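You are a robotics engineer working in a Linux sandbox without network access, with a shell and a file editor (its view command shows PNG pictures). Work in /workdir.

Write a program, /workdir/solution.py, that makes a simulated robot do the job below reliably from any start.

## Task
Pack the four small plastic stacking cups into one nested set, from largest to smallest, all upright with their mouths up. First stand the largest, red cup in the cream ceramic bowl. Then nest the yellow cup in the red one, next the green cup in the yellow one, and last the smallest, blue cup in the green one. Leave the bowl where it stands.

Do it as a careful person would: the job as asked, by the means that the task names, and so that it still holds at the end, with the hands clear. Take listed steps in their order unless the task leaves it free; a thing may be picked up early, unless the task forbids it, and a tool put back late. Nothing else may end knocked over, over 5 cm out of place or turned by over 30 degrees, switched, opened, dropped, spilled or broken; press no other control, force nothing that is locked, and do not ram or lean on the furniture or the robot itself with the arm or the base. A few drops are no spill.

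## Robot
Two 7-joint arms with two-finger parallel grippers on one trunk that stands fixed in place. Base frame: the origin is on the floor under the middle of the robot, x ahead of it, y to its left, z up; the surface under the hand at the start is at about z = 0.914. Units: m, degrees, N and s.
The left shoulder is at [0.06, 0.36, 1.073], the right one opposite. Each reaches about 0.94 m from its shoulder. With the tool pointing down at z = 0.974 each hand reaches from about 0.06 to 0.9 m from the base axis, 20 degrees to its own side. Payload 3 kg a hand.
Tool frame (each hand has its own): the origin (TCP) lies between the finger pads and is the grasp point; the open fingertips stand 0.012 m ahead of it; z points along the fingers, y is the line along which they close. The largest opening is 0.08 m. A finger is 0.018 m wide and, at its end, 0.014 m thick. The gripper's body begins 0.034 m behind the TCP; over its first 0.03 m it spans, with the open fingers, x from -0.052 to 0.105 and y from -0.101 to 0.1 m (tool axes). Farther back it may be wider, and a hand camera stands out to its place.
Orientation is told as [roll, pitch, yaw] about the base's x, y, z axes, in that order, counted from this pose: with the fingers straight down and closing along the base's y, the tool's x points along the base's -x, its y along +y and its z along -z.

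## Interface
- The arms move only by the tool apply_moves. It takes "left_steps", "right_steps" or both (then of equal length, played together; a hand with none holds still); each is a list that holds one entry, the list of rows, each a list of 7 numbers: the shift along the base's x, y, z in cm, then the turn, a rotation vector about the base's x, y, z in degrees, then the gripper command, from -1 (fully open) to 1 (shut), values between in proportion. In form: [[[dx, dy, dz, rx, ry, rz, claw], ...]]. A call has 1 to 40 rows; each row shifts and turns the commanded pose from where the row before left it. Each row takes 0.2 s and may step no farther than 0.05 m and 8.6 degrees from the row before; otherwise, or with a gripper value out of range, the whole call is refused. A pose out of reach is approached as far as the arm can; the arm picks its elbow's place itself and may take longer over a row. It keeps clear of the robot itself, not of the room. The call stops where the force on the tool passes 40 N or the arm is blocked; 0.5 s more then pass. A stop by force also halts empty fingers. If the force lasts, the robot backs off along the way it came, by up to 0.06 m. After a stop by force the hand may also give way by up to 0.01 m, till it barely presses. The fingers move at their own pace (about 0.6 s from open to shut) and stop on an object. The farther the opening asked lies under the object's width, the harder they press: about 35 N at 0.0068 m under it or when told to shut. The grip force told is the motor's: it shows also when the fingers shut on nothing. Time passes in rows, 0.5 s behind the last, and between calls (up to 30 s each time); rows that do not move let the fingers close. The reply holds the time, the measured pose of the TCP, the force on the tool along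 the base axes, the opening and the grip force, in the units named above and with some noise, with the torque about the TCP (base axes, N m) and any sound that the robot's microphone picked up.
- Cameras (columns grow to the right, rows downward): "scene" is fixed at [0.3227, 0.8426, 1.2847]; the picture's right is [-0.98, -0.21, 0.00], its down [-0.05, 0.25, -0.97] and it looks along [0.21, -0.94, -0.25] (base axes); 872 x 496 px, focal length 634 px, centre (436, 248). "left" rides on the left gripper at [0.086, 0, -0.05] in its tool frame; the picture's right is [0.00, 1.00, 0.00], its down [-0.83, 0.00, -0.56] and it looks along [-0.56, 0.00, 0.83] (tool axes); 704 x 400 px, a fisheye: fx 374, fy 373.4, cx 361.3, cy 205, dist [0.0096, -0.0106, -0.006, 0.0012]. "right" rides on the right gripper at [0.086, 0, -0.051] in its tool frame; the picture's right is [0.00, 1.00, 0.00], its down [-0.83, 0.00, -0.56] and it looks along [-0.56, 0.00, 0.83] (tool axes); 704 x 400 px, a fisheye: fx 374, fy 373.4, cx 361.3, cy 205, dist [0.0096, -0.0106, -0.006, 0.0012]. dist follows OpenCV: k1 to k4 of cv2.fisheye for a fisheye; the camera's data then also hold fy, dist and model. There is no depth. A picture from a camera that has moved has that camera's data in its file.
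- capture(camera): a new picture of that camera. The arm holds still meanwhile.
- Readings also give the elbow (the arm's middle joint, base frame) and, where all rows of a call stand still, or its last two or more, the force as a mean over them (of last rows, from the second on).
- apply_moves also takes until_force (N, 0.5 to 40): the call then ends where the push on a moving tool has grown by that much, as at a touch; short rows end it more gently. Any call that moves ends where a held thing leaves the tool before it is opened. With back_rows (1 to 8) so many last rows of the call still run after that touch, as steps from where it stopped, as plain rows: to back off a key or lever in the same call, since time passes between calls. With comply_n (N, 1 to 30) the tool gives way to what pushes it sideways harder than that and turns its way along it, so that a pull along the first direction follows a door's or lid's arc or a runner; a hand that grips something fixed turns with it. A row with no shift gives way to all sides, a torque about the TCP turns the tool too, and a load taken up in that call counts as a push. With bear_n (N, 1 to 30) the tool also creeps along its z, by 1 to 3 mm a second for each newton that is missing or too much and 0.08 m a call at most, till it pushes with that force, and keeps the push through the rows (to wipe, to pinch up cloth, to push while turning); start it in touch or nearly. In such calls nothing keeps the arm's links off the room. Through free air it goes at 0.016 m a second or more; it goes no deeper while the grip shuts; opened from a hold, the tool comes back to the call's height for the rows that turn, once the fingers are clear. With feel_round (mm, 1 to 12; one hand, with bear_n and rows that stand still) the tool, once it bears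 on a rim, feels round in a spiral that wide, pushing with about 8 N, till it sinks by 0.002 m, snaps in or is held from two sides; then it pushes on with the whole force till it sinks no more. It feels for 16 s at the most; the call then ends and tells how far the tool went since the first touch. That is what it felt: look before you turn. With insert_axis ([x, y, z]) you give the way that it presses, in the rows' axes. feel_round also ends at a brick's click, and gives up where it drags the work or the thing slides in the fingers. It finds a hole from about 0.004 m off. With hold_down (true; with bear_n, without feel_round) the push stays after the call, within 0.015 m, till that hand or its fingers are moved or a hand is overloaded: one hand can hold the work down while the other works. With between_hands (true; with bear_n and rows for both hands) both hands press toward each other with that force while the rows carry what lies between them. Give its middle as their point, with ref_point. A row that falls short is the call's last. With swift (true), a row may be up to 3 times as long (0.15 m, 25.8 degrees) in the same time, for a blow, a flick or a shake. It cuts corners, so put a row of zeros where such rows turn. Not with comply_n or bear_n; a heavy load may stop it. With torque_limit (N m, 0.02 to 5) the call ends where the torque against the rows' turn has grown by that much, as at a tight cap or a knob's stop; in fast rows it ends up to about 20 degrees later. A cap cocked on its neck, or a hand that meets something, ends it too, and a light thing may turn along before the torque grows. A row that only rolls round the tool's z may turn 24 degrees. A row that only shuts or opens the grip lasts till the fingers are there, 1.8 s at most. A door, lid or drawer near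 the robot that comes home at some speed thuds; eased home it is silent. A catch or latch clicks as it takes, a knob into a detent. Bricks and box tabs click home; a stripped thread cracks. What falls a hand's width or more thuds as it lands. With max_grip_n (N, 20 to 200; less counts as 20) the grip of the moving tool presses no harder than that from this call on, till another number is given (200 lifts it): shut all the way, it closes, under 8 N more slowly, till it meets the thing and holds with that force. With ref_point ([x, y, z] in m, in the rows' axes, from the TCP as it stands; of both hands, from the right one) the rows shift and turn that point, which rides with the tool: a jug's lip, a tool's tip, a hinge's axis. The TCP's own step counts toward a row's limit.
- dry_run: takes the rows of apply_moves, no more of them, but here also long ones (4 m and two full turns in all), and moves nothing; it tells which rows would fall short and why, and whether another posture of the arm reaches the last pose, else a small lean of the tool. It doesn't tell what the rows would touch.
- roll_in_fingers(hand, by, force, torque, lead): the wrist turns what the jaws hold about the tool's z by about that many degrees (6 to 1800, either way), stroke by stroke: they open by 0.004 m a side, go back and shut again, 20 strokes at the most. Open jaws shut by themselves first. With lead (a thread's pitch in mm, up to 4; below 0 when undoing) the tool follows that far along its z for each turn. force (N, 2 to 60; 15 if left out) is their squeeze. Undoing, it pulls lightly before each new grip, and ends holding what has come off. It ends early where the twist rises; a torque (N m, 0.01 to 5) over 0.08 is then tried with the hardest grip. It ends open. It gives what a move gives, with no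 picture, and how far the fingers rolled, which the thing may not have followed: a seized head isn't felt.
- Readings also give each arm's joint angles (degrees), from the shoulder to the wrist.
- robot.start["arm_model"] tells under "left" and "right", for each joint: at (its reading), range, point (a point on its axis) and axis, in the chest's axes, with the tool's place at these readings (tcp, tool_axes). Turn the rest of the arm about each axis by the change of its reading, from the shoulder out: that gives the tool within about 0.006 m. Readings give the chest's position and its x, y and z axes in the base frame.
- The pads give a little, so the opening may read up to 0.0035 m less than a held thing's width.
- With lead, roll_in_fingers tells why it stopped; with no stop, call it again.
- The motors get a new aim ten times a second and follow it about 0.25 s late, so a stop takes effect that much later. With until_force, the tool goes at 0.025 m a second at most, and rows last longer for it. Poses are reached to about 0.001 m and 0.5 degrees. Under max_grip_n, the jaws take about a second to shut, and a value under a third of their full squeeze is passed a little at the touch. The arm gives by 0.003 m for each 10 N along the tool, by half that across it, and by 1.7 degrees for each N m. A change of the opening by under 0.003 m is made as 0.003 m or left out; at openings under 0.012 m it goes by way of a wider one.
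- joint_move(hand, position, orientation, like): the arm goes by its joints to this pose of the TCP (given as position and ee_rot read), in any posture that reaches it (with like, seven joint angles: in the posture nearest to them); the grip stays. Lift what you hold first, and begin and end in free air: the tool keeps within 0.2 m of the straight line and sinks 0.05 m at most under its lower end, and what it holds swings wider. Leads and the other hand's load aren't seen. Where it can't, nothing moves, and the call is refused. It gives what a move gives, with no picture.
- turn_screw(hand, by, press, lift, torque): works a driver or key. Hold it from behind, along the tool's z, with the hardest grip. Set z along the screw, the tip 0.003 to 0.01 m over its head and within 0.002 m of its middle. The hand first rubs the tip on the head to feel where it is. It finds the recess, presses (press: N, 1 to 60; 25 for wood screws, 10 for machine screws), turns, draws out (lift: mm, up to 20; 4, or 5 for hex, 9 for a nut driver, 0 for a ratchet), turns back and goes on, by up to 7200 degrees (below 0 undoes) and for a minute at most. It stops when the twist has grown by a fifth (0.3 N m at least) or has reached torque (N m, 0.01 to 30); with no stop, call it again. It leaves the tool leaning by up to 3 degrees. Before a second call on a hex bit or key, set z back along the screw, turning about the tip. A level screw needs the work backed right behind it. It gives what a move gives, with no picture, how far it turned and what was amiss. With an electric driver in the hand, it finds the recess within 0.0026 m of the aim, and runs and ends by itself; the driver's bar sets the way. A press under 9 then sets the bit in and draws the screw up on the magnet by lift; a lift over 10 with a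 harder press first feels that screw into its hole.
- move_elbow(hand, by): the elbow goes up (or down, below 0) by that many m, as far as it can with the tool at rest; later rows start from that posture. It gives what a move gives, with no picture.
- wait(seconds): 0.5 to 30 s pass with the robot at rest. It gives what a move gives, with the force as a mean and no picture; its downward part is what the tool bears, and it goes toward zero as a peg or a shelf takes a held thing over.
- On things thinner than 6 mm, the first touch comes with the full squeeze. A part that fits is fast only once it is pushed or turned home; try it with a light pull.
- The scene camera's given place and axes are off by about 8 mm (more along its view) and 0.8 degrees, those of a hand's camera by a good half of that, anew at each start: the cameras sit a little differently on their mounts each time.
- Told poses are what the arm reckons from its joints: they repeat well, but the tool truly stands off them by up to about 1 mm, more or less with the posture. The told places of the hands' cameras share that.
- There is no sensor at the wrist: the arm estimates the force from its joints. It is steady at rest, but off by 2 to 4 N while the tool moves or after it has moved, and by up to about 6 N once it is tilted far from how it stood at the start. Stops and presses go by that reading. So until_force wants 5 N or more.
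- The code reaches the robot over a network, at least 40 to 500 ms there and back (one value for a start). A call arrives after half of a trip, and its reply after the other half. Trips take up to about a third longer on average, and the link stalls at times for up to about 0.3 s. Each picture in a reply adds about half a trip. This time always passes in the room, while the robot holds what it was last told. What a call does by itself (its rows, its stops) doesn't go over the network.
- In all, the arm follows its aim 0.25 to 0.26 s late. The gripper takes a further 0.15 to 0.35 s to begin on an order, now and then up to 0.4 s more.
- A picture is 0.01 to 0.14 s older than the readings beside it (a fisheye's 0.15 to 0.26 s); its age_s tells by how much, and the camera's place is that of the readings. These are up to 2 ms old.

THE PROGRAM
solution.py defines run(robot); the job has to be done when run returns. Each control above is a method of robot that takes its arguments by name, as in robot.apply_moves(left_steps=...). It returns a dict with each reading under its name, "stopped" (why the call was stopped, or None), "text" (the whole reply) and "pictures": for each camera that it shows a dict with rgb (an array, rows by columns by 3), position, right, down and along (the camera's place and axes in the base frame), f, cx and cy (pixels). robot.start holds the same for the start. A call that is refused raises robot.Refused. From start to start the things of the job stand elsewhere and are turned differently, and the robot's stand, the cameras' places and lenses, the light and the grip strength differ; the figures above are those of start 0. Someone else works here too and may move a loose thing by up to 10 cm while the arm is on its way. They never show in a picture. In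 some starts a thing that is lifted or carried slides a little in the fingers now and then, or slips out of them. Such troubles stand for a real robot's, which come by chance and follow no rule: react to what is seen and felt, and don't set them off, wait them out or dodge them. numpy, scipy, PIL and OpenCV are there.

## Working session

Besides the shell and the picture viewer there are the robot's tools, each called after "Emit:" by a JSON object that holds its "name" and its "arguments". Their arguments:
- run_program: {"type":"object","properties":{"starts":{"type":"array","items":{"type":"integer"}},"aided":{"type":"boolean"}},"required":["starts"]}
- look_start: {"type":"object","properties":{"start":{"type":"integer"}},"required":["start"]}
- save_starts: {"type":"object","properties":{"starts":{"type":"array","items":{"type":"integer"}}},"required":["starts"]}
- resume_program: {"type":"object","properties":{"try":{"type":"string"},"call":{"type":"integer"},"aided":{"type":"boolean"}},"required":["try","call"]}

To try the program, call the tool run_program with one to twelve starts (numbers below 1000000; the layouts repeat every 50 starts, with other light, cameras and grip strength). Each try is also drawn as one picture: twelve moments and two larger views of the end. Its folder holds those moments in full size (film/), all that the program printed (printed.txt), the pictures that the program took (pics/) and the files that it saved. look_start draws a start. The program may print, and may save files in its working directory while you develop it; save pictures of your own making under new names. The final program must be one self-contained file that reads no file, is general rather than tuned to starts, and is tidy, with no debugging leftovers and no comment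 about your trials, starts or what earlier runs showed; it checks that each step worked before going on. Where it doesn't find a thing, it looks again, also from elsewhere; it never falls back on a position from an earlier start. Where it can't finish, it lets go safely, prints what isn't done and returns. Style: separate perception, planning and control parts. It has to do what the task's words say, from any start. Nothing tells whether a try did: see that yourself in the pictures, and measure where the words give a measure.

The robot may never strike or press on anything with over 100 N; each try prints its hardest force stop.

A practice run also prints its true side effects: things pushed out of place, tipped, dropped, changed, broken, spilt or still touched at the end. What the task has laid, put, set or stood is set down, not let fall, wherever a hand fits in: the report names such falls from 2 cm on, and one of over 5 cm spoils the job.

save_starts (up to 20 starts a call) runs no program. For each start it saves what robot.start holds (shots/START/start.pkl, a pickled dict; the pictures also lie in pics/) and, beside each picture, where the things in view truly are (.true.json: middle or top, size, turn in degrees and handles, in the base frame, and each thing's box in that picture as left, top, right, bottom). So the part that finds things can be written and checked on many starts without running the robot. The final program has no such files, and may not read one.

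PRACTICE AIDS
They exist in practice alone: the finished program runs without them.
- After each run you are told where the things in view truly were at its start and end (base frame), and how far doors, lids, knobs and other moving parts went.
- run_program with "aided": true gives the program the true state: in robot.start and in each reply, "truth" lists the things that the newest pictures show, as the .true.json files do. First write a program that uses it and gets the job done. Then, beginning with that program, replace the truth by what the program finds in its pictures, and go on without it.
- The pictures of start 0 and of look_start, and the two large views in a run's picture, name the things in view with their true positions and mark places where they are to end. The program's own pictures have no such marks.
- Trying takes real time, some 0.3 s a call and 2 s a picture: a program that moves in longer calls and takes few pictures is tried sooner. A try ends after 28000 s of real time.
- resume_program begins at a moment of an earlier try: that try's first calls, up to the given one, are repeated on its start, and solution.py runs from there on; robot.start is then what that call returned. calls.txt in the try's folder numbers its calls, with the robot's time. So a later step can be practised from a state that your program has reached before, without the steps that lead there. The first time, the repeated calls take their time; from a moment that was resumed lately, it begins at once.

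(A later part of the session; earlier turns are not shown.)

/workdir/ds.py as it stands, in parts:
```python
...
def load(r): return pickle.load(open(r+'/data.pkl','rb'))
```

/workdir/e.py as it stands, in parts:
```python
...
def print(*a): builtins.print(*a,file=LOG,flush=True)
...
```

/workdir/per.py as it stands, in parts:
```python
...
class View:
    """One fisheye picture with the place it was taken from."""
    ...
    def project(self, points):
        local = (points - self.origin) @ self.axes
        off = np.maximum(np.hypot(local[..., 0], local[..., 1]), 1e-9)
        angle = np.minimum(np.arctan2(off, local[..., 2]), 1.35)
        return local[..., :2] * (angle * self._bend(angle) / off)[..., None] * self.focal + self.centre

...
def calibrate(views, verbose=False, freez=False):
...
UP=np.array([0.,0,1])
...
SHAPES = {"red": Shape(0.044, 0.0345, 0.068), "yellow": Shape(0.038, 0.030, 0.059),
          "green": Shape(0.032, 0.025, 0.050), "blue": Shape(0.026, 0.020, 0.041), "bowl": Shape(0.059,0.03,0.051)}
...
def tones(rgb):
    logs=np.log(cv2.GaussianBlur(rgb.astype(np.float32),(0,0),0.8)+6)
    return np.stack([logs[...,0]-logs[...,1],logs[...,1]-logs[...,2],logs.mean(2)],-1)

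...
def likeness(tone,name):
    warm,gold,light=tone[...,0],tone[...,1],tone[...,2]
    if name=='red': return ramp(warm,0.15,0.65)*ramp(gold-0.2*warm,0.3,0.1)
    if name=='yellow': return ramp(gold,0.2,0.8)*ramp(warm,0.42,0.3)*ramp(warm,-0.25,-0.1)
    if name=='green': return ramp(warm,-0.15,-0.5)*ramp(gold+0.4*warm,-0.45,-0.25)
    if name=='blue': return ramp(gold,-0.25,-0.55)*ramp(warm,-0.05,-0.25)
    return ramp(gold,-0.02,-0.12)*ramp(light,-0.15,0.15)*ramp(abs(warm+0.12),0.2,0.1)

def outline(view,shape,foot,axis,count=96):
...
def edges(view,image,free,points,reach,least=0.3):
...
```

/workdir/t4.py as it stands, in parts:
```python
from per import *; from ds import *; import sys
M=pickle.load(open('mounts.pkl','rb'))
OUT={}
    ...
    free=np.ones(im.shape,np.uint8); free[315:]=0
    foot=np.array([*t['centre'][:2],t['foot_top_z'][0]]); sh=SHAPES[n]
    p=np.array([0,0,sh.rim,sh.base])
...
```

```bash
cd /workdir && sed -i 's/^SHAPES = .*/SHAPES = {"red": Shape(0.045, 0.0355, 0.068), "yellow": Shape(0.039, 0.031, 0.059),/; s/^          "green": Shape.*/          "green": Shape(0.033, 0.026, 0.050), "blue": Shape(0.027, 0.0215, 0.041), "bowl": Shape(0.0595,0.03,0.051)}/' per.py && cat > t5.py <<'EOF'
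from per import *; from ds import *; import sys
np.set_printoptions(precision=1,suppress=True,linewidth=200)
M=pickle.load(open('mounts.pkl','rb'))
def fit(x,m,med):
    n=x['tag'].split()[1]; t=x['truth'][n]
    v=View(x['cam'],x['hand'],m); im=likeness(tones(v.rgb)-med,n).astype(np.float32)
    free=np.ones(im.shape,np.uint8); free[315:]=0
    foot=np.array([*t['centre'][:2],t['foot_top_z'][0]]); sh=SHAPES[n]
    p=np.zeros(3)
    for reach in (12,6,4):
        pts=outline(v,sh,foot+p,UP)
        spot,nor,f,u=edges(v,im,free,pts,reach); p0=p.copy()
        res=lambda q: np.r_[((v.project(pts+q-p0)-spot)*nor).sum(1)[f],q[2]*1e5]
        p=least_squares(res,p,loss='cauchy',x_scale=0.001).x
    rt=np.array(x['cam']['right'])[:2]; 
    return np.array([p[:2]@rt,p[0]*rt[1]-p[1]*rt[0]])*1e3
E={0:[],1:[],2:[]}
for r in RUNS:
  d=load(r); MED={x['hand']:np.median(tones(x['cam']['rgb'])[:300].reshape(-1,3),0) for x in d[:2]}
  first=[next((x for x in d if x['hand']==h and x['tag'].startswith('hover')),None) for h in('left','right')]
  m1=calibrate([View(x['cam'],x['hand']) for x in d[:6]+[f for f in first if f]])
  m2=calibrate([View(x['cam'],x['hand']) for x in d[:6]+[f for f in d if f['tag'].startswith('hover')]],True)
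  for i,m in enumerate((M[r],m1,m2)):
    e=[(x['hand'][0],fit(x,m[x['hand']],MED[x['hand']])) for x in d if x['tag'].split()[0] in('hover','after')]
    print(r[5:],i,*[h+str(v) for h,v in e]); E[i]+=[v for h,v in e if abs(v).max()<6]
for i in E: print(i,np.mean(E[i],0).round(2).tolist(),np.std(E[i],0).round(2).tolist(),abs(np.array(E[i])).max(0))
EOF
python3 t5.py
```

```text
944 [19, 53, 2, 29, 62, 8, 66, 11, 86, 26, 34, 159, 15, 92, 25, 30, 14, 17, 19, 26, 26, 27, 26, 28, 1, 6, 14, 23] med 0.6 inl 0.85 z 0.0
008_start13 0 l[  0.9 -11.4] l[2.  0.2] l[ 1.5 -0. ] l[ 1.5 -0.6] r[-1.1  0.5] r[-0.5  0.2] r[-0.3  0.4] r[-1.2  0.6]
008_start13 1 l[  0.2 -11.6] l[ 1.4 -0.2] l[ 0.9 -0.3] l[ 0.9 -0.9] r[-1.   0.6] r[-0.4  0.2] r[-0.2  0.6] r[-1.1  0.7]
008_start13 2 l[ -0.2 -11.6] l[ 0.9 -0.2] l[ 0.5 -0.3] l[ 0.5 -0.8] r[-1.   0.7] r[-0.4  0.3] r[-0.2  0.7] r[-1.   0.8]
1376 [27, 104, 38, 12, 111, 11, 155, 44, 103, 38, 28, 165, 39, 101, 50, 38, 17, 37, 23, 21, 51, 4, 5, 45, 10, 40, 22, 37] med 0.52 inl 0.95 z -0.0
008_start19 0 l[0.2 1. ] l[1.2 0.5] r[-0.5 -1.8] r[ 1.4 -2.1] l[0.5 0.8] l[0.7 0.5] r[-0.2 -2.2] r[ 0.2 -1.8]
008_start19 1 l[0.2 1.1] l[1.2 0.5] r[-0.6 -2.3] r[ 1.2 -2.5] l[0.5 0.8] l[0.8 0.5] r[-0.4 -2.6] r[ 0.  -2.2]
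008_start19 2 l[0.1 1.1] l[1.1 0.5] r[-0.9 -1.9] r[ 0.9 -2.2] l[0.5 0.8] l[0.7 0.5] r[-0.6 -2.3] r[-0.2 -1.9]
1472 [49, 102, 38, 29, 115, 16, 140, 66, 80, 47, 36, 159, 40, 103, 49, 11, 15, 2, 5, 29, 1, 46, 20, 40, 4, 41, 7, 35, 27, 34, 14, 50, 22] med 0.54 inl 0.95 z 0.0
008_start20 0 l[-0.5 -0.5] l[-1.  -0.7] r[0.4 1.4] r[0.4 0.6] l[-0.7 -0.5] l[-0.9 -1.4] l[-0.8 -0.8] l[-1.2 -1. ]
008_start20 1 l[-0.7 -0.4] l[-1.2 -0.6] r[0.3 1.2] r[0.3 0.4] l[-0.9 -0.5] l[-1.1 -1.4] l[-1.  -0.8] l[-1.4 -1. ]
008_start20 2 l[-0.9 -1. ] l[-1.4 -1.2] r[0.3 1.2] r[0.3 0.4] l[-1.2 -1.1] l[-1.3 -1.9] l[-1.3 -1.3] l[-1.7 -1.5]
1590 [62, 109, 50, 38, 135, 14, 193, 66, 89, 44, 56, 155, 40, 92, 51, 2, 2, 18, 6, 8, 36, 27, 10, 42, 46, 21, 34, 5, 52, 12, 15, 17, 20, 12, 11] med 0.75 inl 0.86 z 0.0
009_start12 0 l[2.2 1.9] l[2.  0.5] r[ 0.9 -0.5] r[ 1.5 -0.5] l[1.4 1.2] l[1.2 1.7] r[ 1.3 -1.2] r[2.6 0.8]
009_start12 1 l[2.2 1.8] l[2.  0.5] r[ 0.6 -0.7] r[ 1.3 -0.7] l[1.4 1.1] l[1.2 1.6] r[ 1.  -1.3] r[2.3 0.7]
009_start12 2 l[2.  0.5] l[ 1.8 -0.7] r[ 0.6 -0.6] r[ 1.1 -0.5] l[ 1.3 -0.2] l[1.1 0.4] r[ 0.8 -1.2] r[2.2 0.9]
1564 [33, 118, 29, 44, 106, 13, 154, 40, 92, 35, 39, 141, 34, 103, 44, 41, 1, 23, 19, 3, 27, 1, 17, 15, 35, 1, 30, 13, 29, 9, 26, 33, 5, 15, 26, 42, 24, 24, 33, 29, 10, 8] med 0.54 inl 0.84 z -0.0
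009_start14 0 l[ 0.2 -0.2] l[-0.3  0.9] r[0.8 1.2] r[0.2 2. ] l[-0.5 -0.3] l[ 0.2 -0.7] l[0.5 0.1] r[2.4 1.6] r[0.2 1.4]
009_start14 1 l[-0.3 -0.9] l[-0.7  0.3] r[0.7 1.3] r[0.1 2.1] l[-0.9 -1. ] l[-0.2 -1.4] l[ 0.1 -0.5] r[2.3 1.7] r[0.1 1.5]
009_start14 2 l[-0.  -0.7] l[-0.5  0.5] r[0.5 0.8] r[-0.1  1.6] l[-0.7 -0.7] l[ 0.  -1.2] l[ 0.4 -0.3] r[2.  1.2] r[-0.1  1.1]
1293 [43, 77, 27, 35, 115, 8, 112, 22, 94, 21, 36, 168, 24, 89, 24, 29, 12, 20, 20, 1, 24, 16, 19, 37, 4, 34, 50, 3, 51, 26, 52] med 0.48 inl 0.95 z -0.0
009_start15 0 l[-0.1  0.6] l[-0.1  1.3] r[  54.  -285.3] r[1.2 1.2] l[0.  0.9] l[0.  0.4] r[1.9 0.7] r[1.3 1.8]
009_start15 1 l[-0.4  0.3] l[-0.4  0.9] r[2.4 1.1] r[1.  1.2] l[-0.3  0.6] l[-0.2 -0. ] r[1.7 0.7] r[1.2 1.8]
009_start15 2 l[-0.1 -0.2] l[-0.3  0.6] r[ 2.5 -0.1] r[0.8 1.4] l[-0.1  0. ] l[-0.1 -0.5] r[1.7 0.9] r[1.2 2. ]
1374 [14, 49, 45, 80, 11, 73, 70, 89, 41, 120, 40, 84, 52, 19, 1, 23, 42, 29, 11, 39, 35, 4, 33, 21, 38, 14, 44, 16, 31, 57, 2, 39, 8, 36, 18, 32, 3, 11] med 0.54 inl 0.93 z -0.0
009_start16 0 l[-0.2  0.3] l[-0.   1.1] r[1.7 0.7] r[1.7 0.8] r[1.9 0.3] l[-0.2  0.8] l[0. 1.] r[1.9 0.7] r[1.9 1.4]
009_start16 1 l[-0.8  0.3] l[-0.6  1. ] r[1.4 0.8] r[1.3 0.8] r[1.6 0.4] l[-0.8  0.7] l[-0.6  0.9] r[1.6 0.8] r[1.5 1.4]
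009_start16 2 l[-1.   0.2] l[-0.7  0.9] r[0.8 0.6] r[0.9 0.7] r[1.1 0.5] l[-1.   0.6] l[-0.7  0.8] r[1.1 0.7] r[1.  1.4]
1453 [88, 106, 20, 73, 120, 10, 152, 24, 98, 28, 87, 179, 21, 102, 33, 20, 21, 16, 18, 18, 19, 15, 39, 26, 33, 20, 36, 4, 1, 8, 16, 2] med 0.66 inl 0.86 z -0.0
009_start17 0 r[ 1.8 -1.3] r[ 1.3 -1.2] r[ 0.8 -1.5] r[ 1.8 -2. ] l[0.5 0.7] l[1.4 0.1] r[ 0.4 -1.8] r[ 0.9 -2. ]
009_start17 1 r[ 1.8 -1. ] r[ 1.2 -1. ] r[ 0.7 -1.3] r[ 1.8 -1.8] l[0.3 0.4] l[ 1.2 -0.2] r[ 0.4 -1.6] r[ 0.9 -1.8]
009_start17 2 r[ 1.4 -1.7] r[ 0.8 -1.7] r[ 0.4 -1.9] r[ 1.4 -2.3] l[0.6 0.4] l[ 1.4 -0.2] r[-0.  -2.1] r[ 0.5 -2.3]
1327 [44, 108, 28, 10, 59, 7, 146, 41, 108, 24, 27, 93, 32, 77, 40, 28, 25, 39, 29, 11, 41, 21, 8, 30, 2, 23, 14, 41, 35, 2, 5, 7, 6, 10, 10, 34, 23, 27, 7, 5] med 0.58 inl 0.91 z -0.0
009_start18 0 l[ 4.5 -1.6] l[-0.5  0.2] l[0.7 0.4] r[ 1.9 -0.1] r[ 0.5 -0.9] l[-0.2  0.7] l[0.4 0.5] r[1.8 0.1] r[ 1.3 -0.3]
009_start18 1 l[ 4.4 -1.1] l[-0.6  0.8] l[0.7 0.9] r[1.4 0.1] r[-0.  -0.7] l[-0.3  1.3] l[0.3 1. ] r[1.3 0.3] r[ 0.7 -0.1]
009_start18 2 l[ 4.3 -0.9] l[-0.7  1. ] l[0.6 1.2] r[0.9 0.1] r[-0.6 -0.6] l[-0.4  1.5] l[0.2 1.2] r[0.9 0.2] r[ 0.3 -0.1]
1134 [9, 88, 6, 10, 69, 3, 133, 14, 90, 20, 25, 121, 24, 79, 31, 30, 31, 2, 31, 35, 19, 5, 38, 27, 22, 38, 22, 13, 21, 23, 25, 23, 4, 3] med 0.65 inl 0.84 z -0.0
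009_start21 0 l[0.9 0.5] l[-1.  -0.3] r[0.3 0.1] r[0.1 1.6] l[0.1 0.5] l[ 1.2 -0.6] r[-0.1 -0. ] r[ 0.1 -1.1]
009_start21 1 l[ 0.9 -0. ] l[1.2 0.5] r[-0.1  0.4] r[-0.3  1.8] l[ 0.3 -0. ] l[ 1.3 -1.1] r[-0.5  0.2] r[-0.3 -0.8]
009_start21 2 l[1.3 0.2] l[ 0.1 -0.1] r[0.  0.4] r[-0.2  1.9] l[0.8 0.3] l[ 1.8 -0.7] r[-0.4  0.3] r[-0.3 -0.8]
1391 [72, 101, 12, 30, 104, 9, 146, 24, 104, 24, 71, 66, 31, 69, 34, 17, 1, 12, 13, 3, 24, 1, 10, 21, 4, 10, 12, 36, 22, 36, 25, 13, 18, 23, 18, 17, 26, 35, 6, 21, 15, 45, 10] med 0.68 inl 0.87 z -0.0
009_start22 0 l[-0.2 -0.2] l[ 0.6 -0.6] l[-0.4 -0.2] r[0.2 2. ] r[0.5 2.5] r[-0.2  1.1] r[-0.2  1.2] r[-0.5  1. ] r[-0.1  2.9]
009_start22 1 l[-0.4 -0. ] l[ 0.3 -0.4] l[-0.6  0. ] r[-0.1  1.6] r[0.1 2.1] r[-0.6  0.6] r[-0.5  0.8] r[-0.9  0.6] r[-0.5  2.5]
009_start22 2 l[-0.3  0.2] l[ 0.4 -0.2] l[-0.5  0.2] r[0.1 1.8] r[0.4 2.3] r[-0.3  0.8] r[-0.3  1. ] r[-0.6  0.8] r[-0.2  2.6]
1510 [43, 100, 53, 33, 127, 20, 161, 50, 85, 48, 49, 102, 39, 103, 50, 15, 26, 29, 19, 23, 25, 11, 33, 18, 42, 18, 33, 6, 52, 16, 2, 9, 3, 38, 9, 20] med 0.99 inl 0.79 z -0.0
009_start23 0 l[ 1.1 -0.1] l[-0.4 -0.8] r[ 1.7 -0.2] r[2.3 0.7] r[ 1.3 -0. ] l[-1.5 -0.3] l[ 0.2 -1.3] r[1.8 1. ] r[ 1.7 -0.1]
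009_start23 1 l[ 1.1 -0.4] l[-0.5 -1.1] r[0.9 0.5] r[1.6 1.4] r[0.6 0.6] l[-1.5 -0.6] l[ 0.1 -1.5] r[1.1 1.6] r[0.9 0.5]
009_start23 2 l[ 1.7 -0.8] l[ 0.2 -1.4] r[0.9 0.6] r[1.5 1.6] r[0.6 0.7] l[-0.9 -0.9] l[ 0.8 -1.8] r[1.1 1.7] r[0.9 0.7]
1016 [4, 81, 10, 60, 10, 115, 8, 91, 25, 23, 109, 35, 86, 38, 34, 21, 45, 2, 22, 19, 47, 10, 16, 27, 24, 25, 5, 23, 1] med 0.55 inl 0.94 z 0.0
009_start24 0 l[ 1.5 -0.3] l[1.6 0.1] r[-1.   0.9] r[-1.1  0.4] r[-0.9  0.4] r[-1.4  0.1] r[-0.3  1.2] r[-0.8  0.2]
009_start24 1 l[ 1.1 -0.7] l[ 1.3 -0.2] r[-1.2  1.3] r[-1.4  0.9] r[-1.2  0.9] r[-1.6  0.6] r[-0.5  1.8] r[-1.   0.6]
009_start24 2 l[ 1.2 -0.6] l[ 1.4 -0.2] r[-1.3  1.4] r[-1.5  0.9] r[-1.2  0.9] r[-1.7  0.6] r[-0.6  1.8] r[-1.1  0.7]
1193 [15, 99, 1, 28, 55, 17, 146, 1, 103, 21, 51, 129, 38, 78, 43, 19, 24, 16, 27, 20, 36, 34, 25, 31, 40, 5, 43, 21, 27] med 0.94 inl 0.72 z 0.0
009_start5 0 r[-0.6  2.2] r[-0.1  2. ] r[1.8 1.3] r[1.5 3.6] l[-1.3 -1.5] l[-0.1 -1.1] r[-1.   0.2] r[0.4 2.2]
009_start5 1 r[-0.4  1.2] r[0.1 1. ] r[2.  0.4] r[1.7 2.7] l[-1.1 -0.8] l[ 0.  -0.5] r[-0.8 -0.8] r[0.5 1.3]
009_start5 2 r[-0.6  1.8] r[-0.2  1.5] r[1.8 1. ] r[1.5 3.2] l[-1.2 -0.6] l[-0.1 -0.3] r[-1.1 -0.2] r[0.3 1.8]
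1398 [24, 91, 16, 25, 103, 9, 154, 35, 82, 34, 34, 135, 31, 96, 40, 24, 14, 15, 17, 17, 10, 40, 19, 53, 48, 30, 44, 4, 13, 12, 33, 7, 33, 19, 33, 4] med 0.56 inl 0.96 z 0.0
009_start9 0 l[0.4 0.5] l[0.2 0.8] r[0.5 2.2] r[-0.4  1. ] l[-0.2  0.6] l[0.7 1. ] r[0. 2.] r[-0.   1.3]
009_start9 1 l[0.2 1. ] l[-0.   1.2] r[0.4 2.3] r[-0.7  1.2] l[-0.4  1. ] l[0.5 1.4] r[-0.1  2.1] r[-0.2  1.4]
009_start9 2 l[0.2 0.5] l[-0.1  0.8] r[0.3 2. ] r[-0.6  1. ] l[-0.5  0.6] l[0.4 1. ] r[-0.1  1.9] r[-0.1  1.3]
0 [0.48, 0.31] [1.04, 1.12] [4.5 3.6]
1 [0.3, 0.29] [1.03, 1.1] [4.4 2.7]
2 [0.23, 0.21] [0.99, 1.15] [4.3 3.2]
```

```bash
cd /workdir && cat > t6.py <<'EOF'
from per import *; from ds import *; import sys
M=pickle.load(open('mounts.pkl','rb'))
T=[]
for r,tag in (('runs/009_start12','lifted green'),('runs/009_start12','short blue'),('runs/009_start14','short green'),('runs/009_start14','close blue'),('runs/008_start19','short green'),('runs/008_start19','short yellow')):
  d=load(r); MED={x['hand']:np.median(tones(x['cam']['rgb'])[:300].reshape(-1,3),0) for x in d[:2]}
  x=[x for x in d if x['tag']==tag][-1]; n=tag.split()[1]; t=x['truth'][n]
  v=View(x['cam'],x['hand'],M[r][x['hand']]); tone=tones(v.rgb)-MED[x['hand']]; im=likeness(tone,n)
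  o=v.rgb.copy()
  for u in v.project(outline(v,SHAPES[n],np.array([*t['centre'][:2],t['foot_top_z'][0]]),UP)): cv2.circle(o,(int(u[0]+.5),int(u[1]+.5)),1,(0,255,255),-1)
  g=lambda a:np.repeat((np.clip(a,0,1)*255).astype(np.uint8)[...,None],3,2)
  T.append(np.hstack([a[130:,160:560] for a in (o[...,::-1],g(im),g(.5+tone[...,0]),g(.5+tone[...,1]))]))
cv2.imwrite('v/a.png',np.vstack(T))
EOF
python3 t6.py
```

```text
(no output)
```

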